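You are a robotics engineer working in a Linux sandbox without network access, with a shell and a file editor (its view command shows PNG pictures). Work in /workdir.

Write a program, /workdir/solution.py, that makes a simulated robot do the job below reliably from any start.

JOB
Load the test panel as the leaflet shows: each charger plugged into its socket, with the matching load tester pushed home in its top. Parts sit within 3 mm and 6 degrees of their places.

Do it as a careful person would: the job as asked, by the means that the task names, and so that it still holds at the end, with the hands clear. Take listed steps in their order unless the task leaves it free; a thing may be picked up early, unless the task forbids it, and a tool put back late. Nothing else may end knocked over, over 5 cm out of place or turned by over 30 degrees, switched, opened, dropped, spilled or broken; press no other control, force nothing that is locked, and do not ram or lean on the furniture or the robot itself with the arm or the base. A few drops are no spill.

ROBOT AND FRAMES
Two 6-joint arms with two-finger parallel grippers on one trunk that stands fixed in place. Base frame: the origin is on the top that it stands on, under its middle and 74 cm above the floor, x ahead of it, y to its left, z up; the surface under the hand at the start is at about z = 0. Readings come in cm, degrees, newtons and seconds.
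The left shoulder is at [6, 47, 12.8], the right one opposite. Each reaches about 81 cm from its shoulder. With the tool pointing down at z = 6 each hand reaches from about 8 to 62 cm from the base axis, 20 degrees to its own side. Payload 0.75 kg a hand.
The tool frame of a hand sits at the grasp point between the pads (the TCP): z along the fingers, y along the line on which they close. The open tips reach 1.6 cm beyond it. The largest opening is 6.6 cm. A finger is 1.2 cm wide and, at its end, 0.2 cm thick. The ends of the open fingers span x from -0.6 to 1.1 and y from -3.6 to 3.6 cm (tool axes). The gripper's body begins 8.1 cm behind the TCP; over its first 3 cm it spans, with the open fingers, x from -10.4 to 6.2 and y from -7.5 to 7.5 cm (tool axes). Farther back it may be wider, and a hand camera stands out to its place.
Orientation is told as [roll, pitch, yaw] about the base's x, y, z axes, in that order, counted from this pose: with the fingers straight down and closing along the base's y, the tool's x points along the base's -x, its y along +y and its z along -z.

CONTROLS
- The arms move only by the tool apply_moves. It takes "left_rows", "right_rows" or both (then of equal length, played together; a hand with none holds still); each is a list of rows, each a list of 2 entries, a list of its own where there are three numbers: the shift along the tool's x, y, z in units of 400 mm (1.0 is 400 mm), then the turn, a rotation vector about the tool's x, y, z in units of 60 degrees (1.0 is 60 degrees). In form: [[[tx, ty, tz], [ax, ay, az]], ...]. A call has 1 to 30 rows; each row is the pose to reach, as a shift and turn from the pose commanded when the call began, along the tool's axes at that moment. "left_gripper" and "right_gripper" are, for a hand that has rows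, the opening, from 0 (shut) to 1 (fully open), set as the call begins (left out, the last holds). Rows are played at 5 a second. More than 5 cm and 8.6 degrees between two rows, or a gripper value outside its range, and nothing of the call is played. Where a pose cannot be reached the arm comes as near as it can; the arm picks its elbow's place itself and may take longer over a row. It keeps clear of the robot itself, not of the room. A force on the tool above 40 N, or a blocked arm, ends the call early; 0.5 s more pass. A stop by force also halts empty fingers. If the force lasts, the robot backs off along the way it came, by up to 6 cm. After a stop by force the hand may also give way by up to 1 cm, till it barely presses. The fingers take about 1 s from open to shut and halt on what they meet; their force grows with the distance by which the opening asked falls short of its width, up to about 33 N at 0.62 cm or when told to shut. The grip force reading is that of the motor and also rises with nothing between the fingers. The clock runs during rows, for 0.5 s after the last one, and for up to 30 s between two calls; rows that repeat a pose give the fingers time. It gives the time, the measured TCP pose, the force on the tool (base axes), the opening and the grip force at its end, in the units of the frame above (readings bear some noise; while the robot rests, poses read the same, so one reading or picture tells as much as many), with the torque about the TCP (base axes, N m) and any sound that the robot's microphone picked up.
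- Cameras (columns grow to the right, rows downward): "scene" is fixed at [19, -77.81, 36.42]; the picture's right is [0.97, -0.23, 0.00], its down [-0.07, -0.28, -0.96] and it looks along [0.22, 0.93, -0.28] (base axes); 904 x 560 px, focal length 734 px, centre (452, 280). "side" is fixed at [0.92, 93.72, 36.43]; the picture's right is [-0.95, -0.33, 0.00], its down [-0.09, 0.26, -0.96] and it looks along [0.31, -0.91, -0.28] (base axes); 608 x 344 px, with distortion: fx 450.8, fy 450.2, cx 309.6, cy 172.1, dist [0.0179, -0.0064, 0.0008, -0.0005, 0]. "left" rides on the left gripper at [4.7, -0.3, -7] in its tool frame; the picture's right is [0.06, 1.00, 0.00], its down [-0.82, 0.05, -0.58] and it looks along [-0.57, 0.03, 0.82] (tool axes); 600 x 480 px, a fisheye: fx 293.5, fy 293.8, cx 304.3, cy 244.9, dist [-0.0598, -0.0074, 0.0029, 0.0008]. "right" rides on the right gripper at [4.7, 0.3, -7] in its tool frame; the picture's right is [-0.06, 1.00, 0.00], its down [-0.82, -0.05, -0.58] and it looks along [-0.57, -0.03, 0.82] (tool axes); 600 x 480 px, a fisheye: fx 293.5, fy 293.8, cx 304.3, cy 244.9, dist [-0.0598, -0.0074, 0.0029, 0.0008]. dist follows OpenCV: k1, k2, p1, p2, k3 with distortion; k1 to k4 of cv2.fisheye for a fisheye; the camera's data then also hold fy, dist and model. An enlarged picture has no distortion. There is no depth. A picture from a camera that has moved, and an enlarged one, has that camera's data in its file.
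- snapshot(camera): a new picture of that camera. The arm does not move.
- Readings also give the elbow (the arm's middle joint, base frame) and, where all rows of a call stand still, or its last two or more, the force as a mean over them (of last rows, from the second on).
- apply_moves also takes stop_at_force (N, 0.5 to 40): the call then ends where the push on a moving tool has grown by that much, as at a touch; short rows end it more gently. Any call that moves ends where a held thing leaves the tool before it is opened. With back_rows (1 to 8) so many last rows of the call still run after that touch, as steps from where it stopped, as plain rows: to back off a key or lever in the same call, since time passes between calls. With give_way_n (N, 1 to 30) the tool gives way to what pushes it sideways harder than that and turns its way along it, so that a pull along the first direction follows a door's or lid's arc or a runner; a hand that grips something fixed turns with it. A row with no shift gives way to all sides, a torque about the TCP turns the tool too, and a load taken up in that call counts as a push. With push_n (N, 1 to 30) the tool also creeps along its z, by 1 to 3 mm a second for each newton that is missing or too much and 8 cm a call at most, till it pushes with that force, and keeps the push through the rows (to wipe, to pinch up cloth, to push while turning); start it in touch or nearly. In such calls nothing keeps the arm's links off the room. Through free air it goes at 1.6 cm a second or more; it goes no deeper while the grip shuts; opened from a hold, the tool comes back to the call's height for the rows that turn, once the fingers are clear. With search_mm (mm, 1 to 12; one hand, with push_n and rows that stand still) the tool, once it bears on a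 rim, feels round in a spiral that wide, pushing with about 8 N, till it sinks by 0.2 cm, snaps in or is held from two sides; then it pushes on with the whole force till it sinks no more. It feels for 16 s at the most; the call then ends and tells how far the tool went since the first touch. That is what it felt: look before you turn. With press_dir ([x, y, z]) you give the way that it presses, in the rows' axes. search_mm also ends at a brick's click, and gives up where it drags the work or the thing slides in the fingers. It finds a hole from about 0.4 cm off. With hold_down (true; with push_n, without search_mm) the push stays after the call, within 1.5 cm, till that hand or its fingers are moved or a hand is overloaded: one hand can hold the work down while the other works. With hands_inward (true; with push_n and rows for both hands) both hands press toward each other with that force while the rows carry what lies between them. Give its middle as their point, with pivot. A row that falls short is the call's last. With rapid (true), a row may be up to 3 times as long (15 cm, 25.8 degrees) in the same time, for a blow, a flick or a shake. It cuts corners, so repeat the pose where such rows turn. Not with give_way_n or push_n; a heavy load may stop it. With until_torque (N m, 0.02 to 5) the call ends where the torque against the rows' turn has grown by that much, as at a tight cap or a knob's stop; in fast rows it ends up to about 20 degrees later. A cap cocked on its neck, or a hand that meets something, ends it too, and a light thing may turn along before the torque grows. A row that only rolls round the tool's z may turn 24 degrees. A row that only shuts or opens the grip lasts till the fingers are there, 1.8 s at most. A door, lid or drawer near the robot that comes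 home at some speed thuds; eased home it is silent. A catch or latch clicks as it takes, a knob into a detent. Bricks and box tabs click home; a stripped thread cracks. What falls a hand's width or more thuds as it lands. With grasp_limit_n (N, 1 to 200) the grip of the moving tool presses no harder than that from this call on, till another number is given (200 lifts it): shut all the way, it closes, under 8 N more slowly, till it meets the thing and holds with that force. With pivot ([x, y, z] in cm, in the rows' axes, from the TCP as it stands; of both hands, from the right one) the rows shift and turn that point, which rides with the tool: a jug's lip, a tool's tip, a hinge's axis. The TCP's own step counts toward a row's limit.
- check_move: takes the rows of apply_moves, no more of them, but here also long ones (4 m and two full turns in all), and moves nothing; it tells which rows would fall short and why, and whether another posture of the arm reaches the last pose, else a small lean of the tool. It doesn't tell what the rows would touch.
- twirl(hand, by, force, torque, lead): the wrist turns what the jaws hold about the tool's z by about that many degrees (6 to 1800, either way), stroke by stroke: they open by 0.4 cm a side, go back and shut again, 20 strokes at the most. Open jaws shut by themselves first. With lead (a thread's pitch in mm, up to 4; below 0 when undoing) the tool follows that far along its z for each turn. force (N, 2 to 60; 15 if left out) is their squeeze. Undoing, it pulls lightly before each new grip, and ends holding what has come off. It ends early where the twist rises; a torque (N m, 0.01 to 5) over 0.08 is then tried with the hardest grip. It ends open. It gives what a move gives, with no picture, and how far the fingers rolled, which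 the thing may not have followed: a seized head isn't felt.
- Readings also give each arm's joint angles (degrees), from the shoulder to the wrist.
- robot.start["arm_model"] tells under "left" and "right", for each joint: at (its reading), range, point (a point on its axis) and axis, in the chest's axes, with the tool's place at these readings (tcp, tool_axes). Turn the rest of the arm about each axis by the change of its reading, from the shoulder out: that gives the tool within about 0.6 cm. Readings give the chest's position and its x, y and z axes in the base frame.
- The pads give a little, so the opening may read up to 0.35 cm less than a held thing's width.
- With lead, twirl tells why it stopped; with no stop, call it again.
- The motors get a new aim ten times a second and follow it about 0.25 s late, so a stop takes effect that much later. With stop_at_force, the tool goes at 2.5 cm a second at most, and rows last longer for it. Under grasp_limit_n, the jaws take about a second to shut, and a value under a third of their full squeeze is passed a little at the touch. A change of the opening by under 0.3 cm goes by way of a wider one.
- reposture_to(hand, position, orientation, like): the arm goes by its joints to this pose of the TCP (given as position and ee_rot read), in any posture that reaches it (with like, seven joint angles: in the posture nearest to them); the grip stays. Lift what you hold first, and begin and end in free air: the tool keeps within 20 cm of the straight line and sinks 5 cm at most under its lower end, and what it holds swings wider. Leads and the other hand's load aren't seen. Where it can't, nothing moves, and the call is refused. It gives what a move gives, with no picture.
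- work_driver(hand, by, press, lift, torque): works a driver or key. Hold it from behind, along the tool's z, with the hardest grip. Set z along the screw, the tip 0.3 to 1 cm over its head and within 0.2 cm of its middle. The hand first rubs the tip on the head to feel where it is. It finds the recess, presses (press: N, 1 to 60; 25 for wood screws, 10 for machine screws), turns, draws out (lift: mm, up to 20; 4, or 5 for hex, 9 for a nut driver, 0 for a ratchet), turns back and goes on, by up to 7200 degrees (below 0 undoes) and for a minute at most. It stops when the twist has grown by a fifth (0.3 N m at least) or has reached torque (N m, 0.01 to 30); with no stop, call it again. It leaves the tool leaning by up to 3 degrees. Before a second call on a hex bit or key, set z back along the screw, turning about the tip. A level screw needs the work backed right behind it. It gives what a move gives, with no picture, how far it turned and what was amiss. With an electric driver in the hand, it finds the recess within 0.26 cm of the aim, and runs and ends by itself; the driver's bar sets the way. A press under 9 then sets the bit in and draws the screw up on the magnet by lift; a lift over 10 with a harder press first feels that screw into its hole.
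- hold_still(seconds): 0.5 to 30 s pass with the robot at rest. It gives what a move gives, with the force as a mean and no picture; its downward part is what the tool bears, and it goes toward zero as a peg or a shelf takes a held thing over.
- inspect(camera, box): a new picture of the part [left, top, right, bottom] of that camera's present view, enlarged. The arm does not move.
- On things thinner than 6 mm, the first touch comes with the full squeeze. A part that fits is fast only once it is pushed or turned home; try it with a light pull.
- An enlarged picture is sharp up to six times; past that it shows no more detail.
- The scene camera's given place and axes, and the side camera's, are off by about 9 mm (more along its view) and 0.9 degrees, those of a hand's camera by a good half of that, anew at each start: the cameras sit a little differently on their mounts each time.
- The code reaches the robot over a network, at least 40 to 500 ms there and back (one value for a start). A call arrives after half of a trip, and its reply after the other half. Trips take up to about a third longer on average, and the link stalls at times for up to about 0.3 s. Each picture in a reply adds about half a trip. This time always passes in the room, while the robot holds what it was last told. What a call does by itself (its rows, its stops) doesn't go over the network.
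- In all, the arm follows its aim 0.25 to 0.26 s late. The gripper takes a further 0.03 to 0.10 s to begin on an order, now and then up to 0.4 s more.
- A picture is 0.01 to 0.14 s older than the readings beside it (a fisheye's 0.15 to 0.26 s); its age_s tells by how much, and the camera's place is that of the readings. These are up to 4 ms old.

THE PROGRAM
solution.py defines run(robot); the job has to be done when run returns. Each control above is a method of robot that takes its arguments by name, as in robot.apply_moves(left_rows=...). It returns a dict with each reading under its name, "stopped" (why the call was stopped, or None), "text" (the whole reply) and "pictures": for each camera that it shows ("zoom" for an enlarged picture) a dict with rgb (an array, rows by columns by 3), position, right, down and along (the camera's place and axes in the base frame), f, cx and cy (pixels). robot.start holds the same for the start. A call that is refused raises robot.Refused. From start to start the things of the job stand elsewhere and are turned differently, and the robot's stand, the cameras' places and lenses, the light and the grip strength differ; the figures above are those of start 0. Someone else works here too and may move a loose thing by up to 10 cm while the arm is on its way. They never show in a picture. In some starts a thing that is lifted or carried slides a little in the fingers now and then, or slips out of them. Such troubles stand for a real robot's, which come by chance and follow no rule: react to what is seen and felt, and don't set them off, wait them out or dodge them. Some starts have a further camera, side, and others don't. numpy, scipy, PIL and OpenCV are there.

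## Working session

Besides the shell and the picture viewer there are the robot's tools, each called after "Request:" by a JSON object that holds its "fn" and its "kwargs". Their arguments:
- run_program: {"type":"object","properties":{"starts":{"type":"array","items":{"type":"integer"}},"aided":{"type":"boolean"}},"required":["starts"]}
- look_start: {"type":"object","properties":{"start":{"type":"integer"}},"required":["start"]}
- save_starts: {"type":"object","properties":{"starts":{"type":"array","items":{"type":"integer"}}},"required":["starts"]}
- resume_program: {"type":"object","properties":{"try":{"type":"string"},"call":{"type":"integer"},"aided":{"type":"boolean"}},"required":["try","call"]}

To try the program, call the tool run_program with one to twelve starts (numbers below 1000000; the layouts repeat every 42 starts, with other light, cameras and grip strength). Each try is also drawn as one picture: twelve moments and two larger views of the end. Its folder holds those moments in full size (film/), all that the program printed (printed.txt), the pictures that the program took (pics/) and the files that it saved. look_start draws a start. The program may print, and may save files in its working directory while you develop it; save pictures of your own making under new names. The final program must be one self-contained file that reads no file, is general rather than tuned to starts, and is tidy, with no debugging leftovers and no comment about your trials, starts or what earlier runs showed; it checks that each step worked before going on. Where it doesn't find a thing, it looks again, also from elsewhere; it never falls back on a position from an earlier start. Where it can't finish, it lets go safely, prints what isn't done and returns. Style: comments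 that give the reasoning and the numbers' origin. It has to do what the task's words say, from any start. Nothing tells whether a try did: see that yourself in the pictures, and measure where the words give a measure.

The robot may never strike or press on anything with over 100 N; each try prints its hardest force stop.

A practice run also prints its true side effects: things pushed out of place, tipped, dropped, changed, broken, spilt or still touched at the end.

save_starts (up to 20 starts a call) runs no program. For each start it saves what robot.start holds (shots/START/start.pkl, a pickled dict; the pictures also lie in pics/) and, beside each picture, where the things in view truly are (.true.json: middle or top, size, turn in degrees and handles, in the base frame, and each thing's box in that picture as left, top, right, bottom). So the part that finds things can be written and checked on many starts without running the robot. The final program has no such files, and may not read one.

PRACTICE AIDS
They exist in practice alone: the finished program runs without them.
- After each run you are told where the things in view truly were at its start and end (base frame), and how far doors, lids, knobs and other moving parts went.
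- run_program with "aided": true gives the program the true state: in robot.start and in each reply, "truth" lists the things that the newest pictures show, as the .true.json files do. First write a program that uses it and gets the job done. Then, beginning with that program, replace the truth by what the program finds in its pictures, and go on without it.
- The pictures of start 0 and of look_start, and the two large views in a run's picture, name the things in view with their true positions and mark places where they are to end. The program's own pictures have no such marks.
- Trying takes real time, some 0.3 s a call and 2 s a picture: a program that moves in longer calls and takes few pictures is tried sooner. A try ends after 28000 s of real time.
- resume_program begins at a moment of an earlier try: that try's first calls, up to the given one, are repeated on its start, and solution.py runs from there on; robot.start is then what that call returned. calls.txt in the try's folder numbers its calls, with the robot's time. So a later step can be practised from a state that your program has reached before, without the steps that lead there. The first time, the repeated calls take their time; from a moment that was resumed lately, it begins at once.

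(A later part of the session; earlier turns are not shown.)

```bash
cd /workdir && rm -f runs/034_start189/tape.pkl; grep -E "^\[(17[0-9]|18[0-9]|19[0-8]|26[0-9]|27[0-2]|30[4-9]|3[1-5][0-9]) " runs/034_start182/log.txt | grep -v glance | cut -c1-165| sed -e 's/  */ /g; s/ t=[0-9]*//'; echo; grep -E "^\[(5[4-9][0-9]|6[0-4][0-9]) " runs/034_start189/log.txt | grep -E "PLAN|load|Setb"| cut -c1-135| sed -e 's/  */ /g; s/ t=[0-9]*//'; grep PLAN runs/034_start189/log.txt | tail -n 5 | cut -c1-130
```

```text
[170] close white charger [18.97 33.1 1.3 ] z [-0.82 -0.58 -0.02] moved [0.12 1.35] merit 0.77 lead 3.4 from 166
[170] PLAN white charger left seat [37.4 9.2 7.5] cost 4.4 w 4.4 tilt 54>36 cam top skew 0
[178] picked gap 4.28 off [-0.01 0. 0.01]
[186] load sup 0.20/0.20 n 104 [-0. 0. 0.] [0. 0. 0.] SIDE from 181 TRUE [ 2.09 -0.14 0.44]
[191] PUSH 26 4 no from [-0.04 0.02 2.18] [-0.2 0. 0. ] to [ 0.52 0.09 -2.3 ] [-0. -9.9 -1.1] 11s
[196] load sup 0.37/0.73 n 160 [ 1.3 0.04 -0.25] [ 0.6 62.9 0.1] SIDE from 191 TRUE [ 0.19 -0.11 0.25]
[198] DROP white charger [37.4 9.2 12. ]
[263] picked gap 4.29 off [0.08 0. 0.02]
[270] load sup 0.13/0.13 n 156 [0. 0. 0.] [0. 0. 0.] SIDE from 265 TRUE [-0.73 -0.94 -2.57]
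[272] stop: stopped in row 4 (left hand): the held thing left the tool; the commanded pose is now the measured one
[272] Setback: the left arm was stopped: stopped in row 4 (left hand): the held thing left the tool; the commanded pose is now the measured one
[304] close black charger [27.92 7.96 6.34] z [-0.81 -0.59 -0.02] moved [0.13 3.91] merit 0.63 lead 2.4 from 300
[304] PLAN black charger right seat [28.4 -6.9 7.5] cost 1.9 w 4.4 tilt 72>18 cam top skew 0
[313] picked gap 4.29 off [-0.02 0. 0.03]
[321] load sup 0.27/0.27 n 162 [-0. 0. 0.] [0. 0. 0.] SIDE from 316 TRUE [ 1.97 -0.08 0.38]
[326] PUSH 26 4 no from [-0.08 0.05 2.13] [ 0.1 -0. 0.2] to [ 1.03 0.4 -2.32] [ 0.3 -7. 2.8] 16s
[331] load sup 0.19/0.19 n 140 [-0. 0. 0.] [0. 0. 0.] SIDE from 326 TRUE [2.12 0.06 2.65]
[331] Setback: the black charger does not find its hole
[338] load sup 0.23/0.48 n 164 [ 0.69 -0.01 -0.97] [ 0.4 -24. -0.4] SIDE from 333 TRUE [2.6 0.06 1.45]
[345] load sup 0.41/0.42 n 164 [0.31 0. 0.31] [-0. -0. 0.] SIDE from 340 TRUE [-2.02 -0.17 -1.73]
[349] stop: stopped in row 3 (right hand): the force on the tool passed its limit at 40 N (the readings are from after the stop); the commanded pose is now t
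[349] Setback: the right arm was stopped: stopped in row 3 (right hand): the force on the tool passed its limit at 40 N (the readings are from after the stop);
[356] load sup 0.35/0.51 n 164 [-0.62 0.01 -0.55] [ 0.8 -1.3 -1.1] SIDE from 351 TRUE [-2.32 -0.14 -2.2 ]

[545] PLAN yellow tester right rest [ 10. -16. 0.7] cost 7.2 w 2.2 tilt 30>30 cam under skew 0
[563] load sup 0.27/0.60 n 94 [-0.05 0. 0.62] [ 1.3 46.9 1.5] SIDE from 558 TRUE [0.47 0.34 0.1 ]
[564] Setback: the yellow tester has slid too far in the fingers
[567] load sup 0.68/0.68 n 94 [ 0.01 0.02 -0.02] [ 0.6 -0.2 0.2] TRUE [0.52 0.33 0.12]
[570] load sup 0.69/0.70 n 94 [ 0.04 0. -0.03] [ 0.2 -0. 0.1] TRUE [0.42 0.32 0.08]
[580] PLAN yellow tester right rest [ 10. -16. 0.7] cost 4.7 w 2.2 tilt 0>0 cam top skew 0
[591] load sup 0.74/0.74 n 143 [ 0.09 0.03 -0.1 ] [ 0. 0.2 -0.4] TRUE [0.35 0.28 0.07]
[601] PLAN yellow tester right rest [ 10. -16. 0.7] cost 4.7 w 2.2 tilt 0>0 cam top skew 0
[612] load sup 0.72/0.72 n 144 [-0.03 0.03 -0.08] [ 0. 0.2 -0.4] TRUE [0.32 0.3 0.02]
[622] PLAN yellow tester right rest [ 10. -16. 0.7] cost 4.7 w 2.2 tilt 0>0 cam top skew 0
[633] load sup 0.73/0.73 n 143 [ 0.11 0.02 -0.12] [ 0. 0.2 -0.4] TRUE [0.31 0.3 0.06]
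[643] PLAN yellow tester right rest [ 10. -16. 0.7] cost 4.7 w 2.2 tilt 0>0 cam top skew 0
[4689 t=9722] PLAN yellow tester right rest [ 10.  -16.    0.7] cost 4.7 w 2.2 tilt 0>0 cam top skew 0
[4710 t=9765] PLAN yellow tester right rest [ 10.  -16.    0.7] cost 4.6 w 2.2 tilt 0>0 cam top skew 0
[4731 t=9806] PLAN yellow tester right rest [ 10.  -16.    0.7] cost 4.6 w 2.2 tilt 0>0 cam top skew 0
[4752 t=9849] PLAN yellow tester right seat [23.3  0.6 12.6] cost 8.1 w 2.2 tilt 30>60 cam under skew 0
[4776 t=9898] PLAN red tester right seat [23.1 -7.4 12.6] cost 1.1 w 1.3 tilt 27>12 cam under skew 0
```

```bash
cd /workdir; ls; ls src dev runs; wc -l src/*; df -h . | tail -1
```

```text
bak
dev
pics
runs
shots
solution.py
src
start0
survey.py
survey2.py
tmp
dev:
__pycache__
at.py
base.py
brief.sh
build.py
cache.py
cam.py
drop.py
dump.py
e_guard.py
e_press.py
e_press2.py
e_press3.py
exp.py
harness.py
kin.py
ld.py
load.py
loads.py
mkcache.py
mkexp.py
mkres.py
mont.py
plot.py
sub.py
sum.py
t1.py
t10.py
t11.py
t12.py
t13.py
t14.py
t15.py
t16.py
t17.py
t18.py
t19.py
t2.py
t20.py
t21.py
t22.py
t23.py
t24.py
t25.py
t26.py
t27.py
t28.py
t29.py
t3.py
t30.py
t31.py
t32.py
t33.py
t34.py
t35.py
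t36.py
t37.py
t38.py
t39.py
t4.py
t40.py
t41.py
t42.py
t5.py
t50.py
t51.py
t52.py
t53.py
t54.py
t55.py
t56.py
t57.py
t58.py
t6.py
t7.py
t8.py
t9.py
trace.py
u1.py
u2.py
u3.py
u4.py
u5.py
u6.py
u7.py
u8.py
v1.py
v2.py
v3.py
z.sh

runs:
002_start1
005_start1
006_start0
007_start0
008_start0
008_start14
008_start8
009_start7
010_start7
010_start8
011_start49
012_start49
013_start49
014_start49
015_start6
015_start9
016_start0
016_start1
016_start11
016_start18
016_start2
016_start21
016_start30
016_start35
016_start38
016_start40
016_start41
016_start9
017_start0
017_start8
018_start0
019_start19
019_start27
019_start42
019_start82
020_start100
020_start101
020_start109
020_start114
020_start90
020_start95
020_start98
020_start99
021_start98
022_start98
023_start98
024_start98
025_start98
026_start98
027_start98
028_start98
029_start132
029_start137
029_start142
029_start143
030_start137
031_start132
032_start128
032_start149
032_start157
032_start159
033_start135
033_start147
033_start161
033_start162
034_start177
034_start182
034_start189
034_start204

src:
00_head.py
10_geometry.py
20_pictures.py
30_models.py
40_arms.py
50_motion.py
60_finding.py
70_looking.py
80_planning.py
85_handling.py
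90_job.py
     8 src/00_head.py
   159 src/10_geometry.py
   235 src/20_pictures.py
   223 src/30_models.py
   137 src/40_arms.py
   377 src/50_motion.py
   261 src/60_finding.py
   199 src/70_looking.py
   259 src/80_planning.py
   186 src/85_handling.py
   177 src/90_job.py
  2221 total
/dev/vda        252G  7.2G   74G   9% /
```

```bash
cd /workdir; cat src/85_handling.py src/90_job.py
```

```text
# ---------------------------------------------------------------- handling parts

def misfit(frame, seat):
    """The distance and the angle between a part and its seat, whichever way round it is."""
    distances, angles = apart(frame, seat @ HALF_TURNS)
    return distances[0], angles.min()


def started(model, frame, seat):
    """Whether a part stands with its stem some way into its hole."""
    offset = frame[:3, 3] - seat[:3, 3]
    return norm(offset[:2]) < 0.8 and offset[2] < model.stem - 0.4 and misfit(frame, seat)[1] < 15


def levelled(frame):
    """A part that seems to rest within 5 degrees of square, about what a fit can be off, does so exactly."""
    up = max([*frame[:3, :3].T, *-frame[:3, :3].T], key=lambda axis: axis[2])
    tilt = angle_between(up, Z)
    return frame if tilt > 5 else pose(turn(unit(np.cross(up, Z)) * tilt) @ frame[:3, :3], frame[:3, 3])


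class Handler:
    """Picks parts up, lays them down and pushes them home."""

    # Chargers snap home at 20 to 27 N and testers below 15 N; the robot pushes with 30 N at most.
    FORCES = {"charger": (26, 30), "tester": (16, 24)}

    def __init__(self, scout, planner):
        self.scout, self.planner, self.bench = scout, planner, scout.bench

    def widest(self, arm, tool, part, opening):
        """The fingers open up to 1 cm wider than they must, where that brings them no nearer to anything."""
        openings = np.minimum(opening + np.array([0, 0.5, 1]), OPEN)
        posture, solids = arm.chain.solve(tool[None]), self.bench.solids([part])
        rooms = [arm.room(posture, solids, gap, limit=1.5)[0] for gap in openings]
        return max(gap for gap, room in zip(openings, rooms) if room > min(rooms[0], 1.5) - 0.05)

    def withdraw(self, arm, opening):
        arm.part = None
        arm.grip(opening)
        arm.slide(backed_off(arm.tool), 1.2)

    def pick(self, part, carry):
        """Grip a part where it lies."""
        arm, tool = carry.arm, carry.tool(0)
        opening = self.widest(arm, tool, part, carry.opening)
        arm.other.park()
        arm.grip(opening)
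        arm.travel(arm.chain.solve(backed_off(tool)), rest=3)
        # Someone may have moved it meanwhile; this last look also takes out what the calibration misses here.
        frame = self.scout.glance(arm, part)
        if frame is None:
            raise Setback(f"the {part} is no longer where it was")
        tool, part.frame = frame @ inverse(part.frame) @ tool, frame
        try:
            # Each of the shrinking steps works off what the last one left.
            for distance in (3.5, 2, 0.8, 0):
                if arm.slide(backed_off(tool, distance), 0.4) > 0.8:
                    raise Setback(f"the fingers met something on their way to the {part}")
            place = (inverse(arm.tool) @ tool @ inverse(carry.grasp))[:3, 3]
            arm.grip(0)
            if not -0.45 < arm.gap - carry.width < 0.3:  # the pads give by up to 0.35 cm
                raise Setback(f"the fingers did not close on the {part} as planned")
        except Setback:
            self.withdraw(arm, opening)
            raise
        # Closing has centred the part between the pads and turned it square.
        arm.part, arm.hold, arm.heard = part, pose(carry.grasp[:3, :3].T, place * (1, 0, 1)), ""

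    def see_load(self, arm):
        """Measure how the part sits in the fingers. Tells whether it was made out.

        Between flat pads it can only slide and turn in their plane. The hand's own camera measures a slide
        well, but a turn only to about 5 degrees. So at any sign of a slip the other hand looks from the side.
        That gives the turn to 1 degree, while the place, which is up to 0.4 cm off from arm to arm, is refitted.
        """
        own = arm.look(arm.load[:3, 3], 10)
        own.blockers = finger_solids(own.tool, own.gap)
        model, pads, expected = arm.part.model, own.tool @ shift(*PAD), own.tool @ arm.hold
        reaches = [0.5, 0.3, 0.18, 0.1]

        def unturned(frame):
            return fit([own], model, frame, pads, [0.3, 0.1, 0.3, 0.5, 0.5, 0.5], reaches)

        def slipped(picture, angles):
            guesses = [*spin(Y, angles), shift(0.6, 0, 0), shift(-0.6, 0, 0), shift(0, 0, 0.7), shift(0, 0, 1.4)]
            return [fit([picture], model, pads @ guess @ inverse(pads) @ expected, pads, [0.6, 0.1, 0.6, 1, 10, 1],
                        reaches) for guess in guesses]

        def likelihood(found):
            """A part that has both slid and turned is less likely than one that has done either."""
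            twist = to_twist(inverse(pads) @ found.frame @ inverse(expected) @ pads)
            return found.support - 0.1 * min(norm(twist[:3]) / 0.45, abs(twist[4]) / 4, 1.5)
        best, rival = unturned(expected), max(slipped(own, np.arange(-30, 31, 10)), key=likelihood)
        if best.support < max(0.5, rival.support - 0.05) or apart(best.frame, expected)[0] > 0.45:
            if rival.support > best.support + 0.15:
                best = rival
            for picture in self.scout.see_from_the_side(arm):
                pairs = [(side, unturned(side.frame)) for side in slipped(picture, np.arange(-96, 97, 12))]
                side, refitted = max(pairs, key=lambda pair: likelihood(pair[0]) + pair[1].support)
                if side.support + refitted.support > best.support + 0.4:
                    best = refitted if refitted.support > 0.4 else side
        if best.support > 0.4:
            arm.hold = inverse(own.tool) @ best.frame
        return best.support > 0.4

    def bring(self, arm, frame, rises):
        """Bring the held part over a pose and lower it to each of the heights in turn."""
        for _ in range(3):
            planned = self.planner.aim(arm, frame)
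            arm.travel(arm.chain.solve(moved(planned, rises[0] * Z)), rest=3)
            self.see_load(arm)
            self.scout.sight_panel(arm.look())
            tool = self.planner.aim(arm, frame)
            distance, angle = apart(tool, planned)
            if distance < 1 and angle < 8:
                for rise in rises[1:-1]:
                    arm.slide(moved(tool, rise * Z), 0.3)
                arm.slide(moved(tool, rises[-1] * Z))  # this one may end in touch
                return
        raise Setback(f"the {arm.part} keeps sliding in the fingers")

    def lift(self, arm):
        arm.slide(moved(arm.tool, LIFT * Z), 1.0)
        if arm.gap < 0.7:
            raise Setback(f"the {arm.part} slipped out")

    def release(self, arm):
        arm.part.frame = arm.load
        self.withdraw(arm, self.widest(arm, arm.tool, arm.part, arm.gap + 1.3))

    def lay_down(self, arm, frame):
        self.bring(arm, frame, (4, 1.6, 0.5, -0.1))
        self.release(arm)

    def push(self, arm, force, **options):
        """Push straight down for two seconds, or as long as a search takes, and ease off again."""
        down = (-arm.aim[2, :3]).tolist()
        if not arm.play([arm.aim] * 10, push_n=force, press_dir=down, **options):
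            arm.play([arm.aim] * 6, push_n=1, press_dir=down)

    def insert(self, arm, seat):
        """Push the held part into its seat and let go."""
        part = arm.part
        first, last = self.FORCES[part.model.kind]
        for search in (4, 6, 8):
            if not started(part.model, arm.load, seat):
                self.lift(arm)
                self.bring(arm, seat, part.model.stem + np.array([2.5, 1.4, 0.7, 0.22]))
                self.push(arm, first, search_mm=search)
                # Without a snap, the hand may have sunk only because the part slid in it.
                if not arm.snapped and not self.see_load(arm):
                    break
            if arm.snapped or started(part.model, arm.load, seat):
                if not arm.snapped:  # the soft arm also pushes sideways, which binds the stem unless it gives way
                    self.push(arm, last, give_way_n=2)
                self.release(arm)
                return
        raise Setback(f"the {part} does not find its hole")

    def press_home(self, part):
        """Right a charger that is wedged in its socket, as with a thumb: on its high side, then on the other.

        Returns the arm that did it.
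        """
        level = min(self.bench.calibration.panel() @ HALF_TURNS, key=lambda frame: apart(frame, part.frame)[1])
        top, high_side = pose(level[:3, :3], apply(part.frame, part.model.half[2] * Z)), np.sign(part.frame[2, 1])
        # The shut fingertips bear between the port and the top's rounded edge.
        tools = [top @ shift(0, side * 1.35, 0) @ HALF_TURNS @ pose(HAND_DOWN) @ shift(*-FINGERTIP)
                 for side in (high_side, -high_side)]
        arm, way = max(itertools.product(self.scout.arms, (0, 1)),
                       key=lambda pair: pair[0].reserve(pair[0].chain.solve(tools[0][pair[1]])))
        arm.other.park()
        arm.grip(0)
        arm.heard = ""
        for tool in (tools[0][way], tools[1][way]):
            if not arm.snapped:
                arm.travel(arm.chain.solve(moved(tool, 2.5 * Z)))
                for rise in (1.2, 0.4):
                    arm.slide(moved(tool, rise * Z), 0.3)
                self.push(arm, self.FORCES["charger"][1])
                arm.slide(moved(tool, LIFT * Z), 1.0)
        arm.grip(OPEN)
        return arm


# ---------------------------------------------------------------- the job

# The leaflet's four steps, by socket index. Within a step the order is free: chargers end with the
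# socket that both arms reach best, as it serves as a rest till then; testers start far from the rack,
# so that the slanted hand never has to pass over one.
STEPS = (("charger", (2, 1, 0)), ("charger", (5, 4, 3)), ("tester", (0, 1, 2)), ("tester", (3, 4, 5)))
SEAT_HEIGHT = {"charger": 2.5, "tester": 7.6}  # of the body's middle over the panel


class Job:
    PATIENCE = 25  # setbacks before it gives up

    def __init__(self, robot):
        self.troubles = Setback, robot.Refused, ValueError  # the last is how numpy fails on a useless picture
        senses = dict(robot.start)
        self.bench = Bench(Calibration(), [Chain(robot.start, hand).shoulder for hand in HANDS])
        self.arms = [Arm(robot, hand, self.bench, senses) for hand in HANDS]
        self.arms[0].other, self.arms[1].other = self.arms[::-1]
        self.scout, self.planner = Scout(self.arms, self.bench), Planner(self.arms, self.bench)
        self.handler = Handler(self.scout, self.planner)
        self.layout, self.up_to_date, self.seat_in_work, self.setbacks = None, False, None, 0
        self.slants = itertools.cycle((0, 1, -1, 2))

    def seat(self, kind, socket):
        return self.bench.calibration.panel() @ shift(*SOCKETS[socket] + SEAT_HEIGHT[kind] * Z)

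    def open_steps(self):
        """The steps that are not done, each with its sockets that are not."""
        done = {(part.model.kind, part.socket) for part in self.bench.parts}
        steps = [(kind, [socket for socket in sockets if (kind, socket) not in done]) for kind, sockets in STEPS]
        return [(kind, sockets) for kind, sockets in steps if sockets]

    def survey(self):
        """Look over the whole bench, each time from other sides, and once more if something is unclear."""
        if self.layout is not None:
            self.scout.pictures.clear()  # things may have moved since
        for last in (False, True):
            self.scout.sweep(next(self.slants), thorough=last)
            if self.scout.find_furniture() or self.layout is not None or last:
                self.bench.floor = 0
                self.layout = self.layout or self.scout.read_leaflet()
                wanted = [self.layout[socket][kind] for kind, sockets in self.open_steps() for socket in sockets]
                if self.scout.find_parts(wanted):
                    break
        self.up_to_date = True

    def choose(self, kind, sockets):
        """The next socket and the part for it. One that lies on the panel is in the way, so it goes first."""
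        panel = self.bench.panel_solid()
        options = [(socket, part) for socket in sockets for part in self.bench.parts
                   if part.socket is None and part.model is self.layout[socket][kind]]

        def rank(option):
            socket, part = option
            on_panel = panel.clearance(part.place * (1, 1, 0) + Z) < 0
            return not on_panel, part.failures // 2, sockets.index(socket)
        if not options:
            self.up_to_date, self.setbacks = False, self.setbacks + 4  # it has looked twice already
            raise Setback(f"a {kind} is missing")
        options = [option for option in options if rank(option) == min(map(rank, options))]
        return min(options, key=lambda option: self.planner.direct(option[1], self.seat(kind, option[0])).cost)

    def advance(self, part, socket):
        """Carry a part to its seat, or to a rest from which it can get there."""
        seat = self.seat_in_work = self.seat(part.model.kind, socket)
        found = self.scout.look_closely(part)
        if found.merit < 0.42:
            self.up_to_date = False
            raise Setback(f"the {part} is not where it was")
        part.frame = found.frame
        # A charger that has only stuck is pressed home; if that fails twice, it gets a new grip.
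        if part.model.kind == "charger" and started(part.model, part.frame, seat) and part.pushes % 3:
            arm = self.handler.press_home(part)
        else:
            part.frame = levelled(part.frame)
            carry, to_seat = self.planner.plan(part, seat)
            if carry is None:
                part.failures += 1
                raise Setback(f"no hand can get at the {part}")
            arm = carry.arm
            try:
                self.handler.pick(part, carry)
                if not to_seat:
                    self.handler.lift(arm)
                    self.handler.lay_down(arm, carry.goal)
                    return
                self.handler.insert(arm, seat)
            except Setback:
                self.planner.failed.append((arm, carry.tool(0)))
                raise
        part.snapped, part.pushes = arm.snapped, part.pushes + 1
        if not (part.snapped or part.pushes > 1) or not self.is_home(part, seat, arm):
            raise Setback(f"the {part} is not home yet")
        part.socket = socket

    def is_home(self, part, seat, arm):
        """Whether the pictures show the part in its seat. They can be 3 mm off, on top of the job's 3 mm.

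        A snap tells its height. But one can be missed, so a part also counts that looks low enough after
        further pushes: the more of them, the more of those 3 mm it may use.
        """
        def near(frame):
            distance, angle = misfit(frame, seat)
            height = frame[2, 3] - seat[2, 3]
            return distance < 0.6 and angle < 7 and (part.snapped or height < min(0.1 * (part.pushes - 2), 0.3))
        part.frame = min(seat @ HALF_TURNS, key=lambda frame: apart(frame, part.frame)[1])
        frame = self.scout.glance(arm, part) if part.snapped and arm else None
        if frame is None or not near(frame):
            found = self.scout.look_closely(part)
            if found.merit < 0.42 or not near(found.frame):
                part.frame = found.frame
                return False
        return True

    def confirm(self):
        """A last look at the loaded panel. A tester that is home tells that its charger is, too."""
        middle = apply(self.bench.calibration.panel(), SEAT_HEIGHT["tester"] * Z)
        arm = self.scout.go_to_see(middle, direction(180, 60), 30)
        for part in self.bench.parts:
            if part.model.kind == "tester" and not self.is_home(part, self.seat("tester", part.socket), arm):
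                part.socket = None
                raise Setback(f"the {part} is no longer home")

    def free_hands(self):
        """After a setback, lay down what a hand still holds."""
        for arm in self.arms:
            if arm.part is not None:
                arm.wait(1.0)  # time for the fingers to shut if the part has left them
                if arm.tool[2, 3] < 22:
                    arm.slide(arm.chain.forward(arm.raised(arm.joints, LIFT)))
                if arm.gap < 0.7:
                    self.bench.parts.remove(arm.part)
                    arm.part, self.up_to_date = None, False
                else:
                    self.handler.see_load(arm)
                    self.handler.lay_down(arm, self.planner.way_out(arm, self.seat_in_work))

    def work(self):
        while self.setbacks < self.PATIENCE:
            part = None
            try:
                self.free_hands()
                if not self.scout.calibrated:
                    self.scout.calibrate()
                if not self.up_to_date:
                    self.survey()
                if not self.open_steps():
                    self.confirm()
                    return
                socket, part = self.choose(*self.open_steps()[0])
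                self.advance(part, socket)
            except self.troubles as trouble:
                print(f"Setback: {trouble}")
                self.setbacks += 1
                if part is not None:
                    part.failures += 1

    def finish(self):
        """Leave the hands empty and clear, and say what is left undone."""
        for arm in self.arms:
            try:
                self.free_hands()
                arm.park()
            except self.troubles as trouble:
                print(f"The {arm.hand} arm stays where it is: {trouble}")
        for kind, sockets in self.open_steps():
            print(f"Not done: the {kind} at socket {', '.join(str(socket + 1) for socket in sorted(sockets))}")
        if not self.open_steps():
            print("The panel is loaded.")


def run(robot):
    job = Job(robot)
    job.work()
    job.finish()
```

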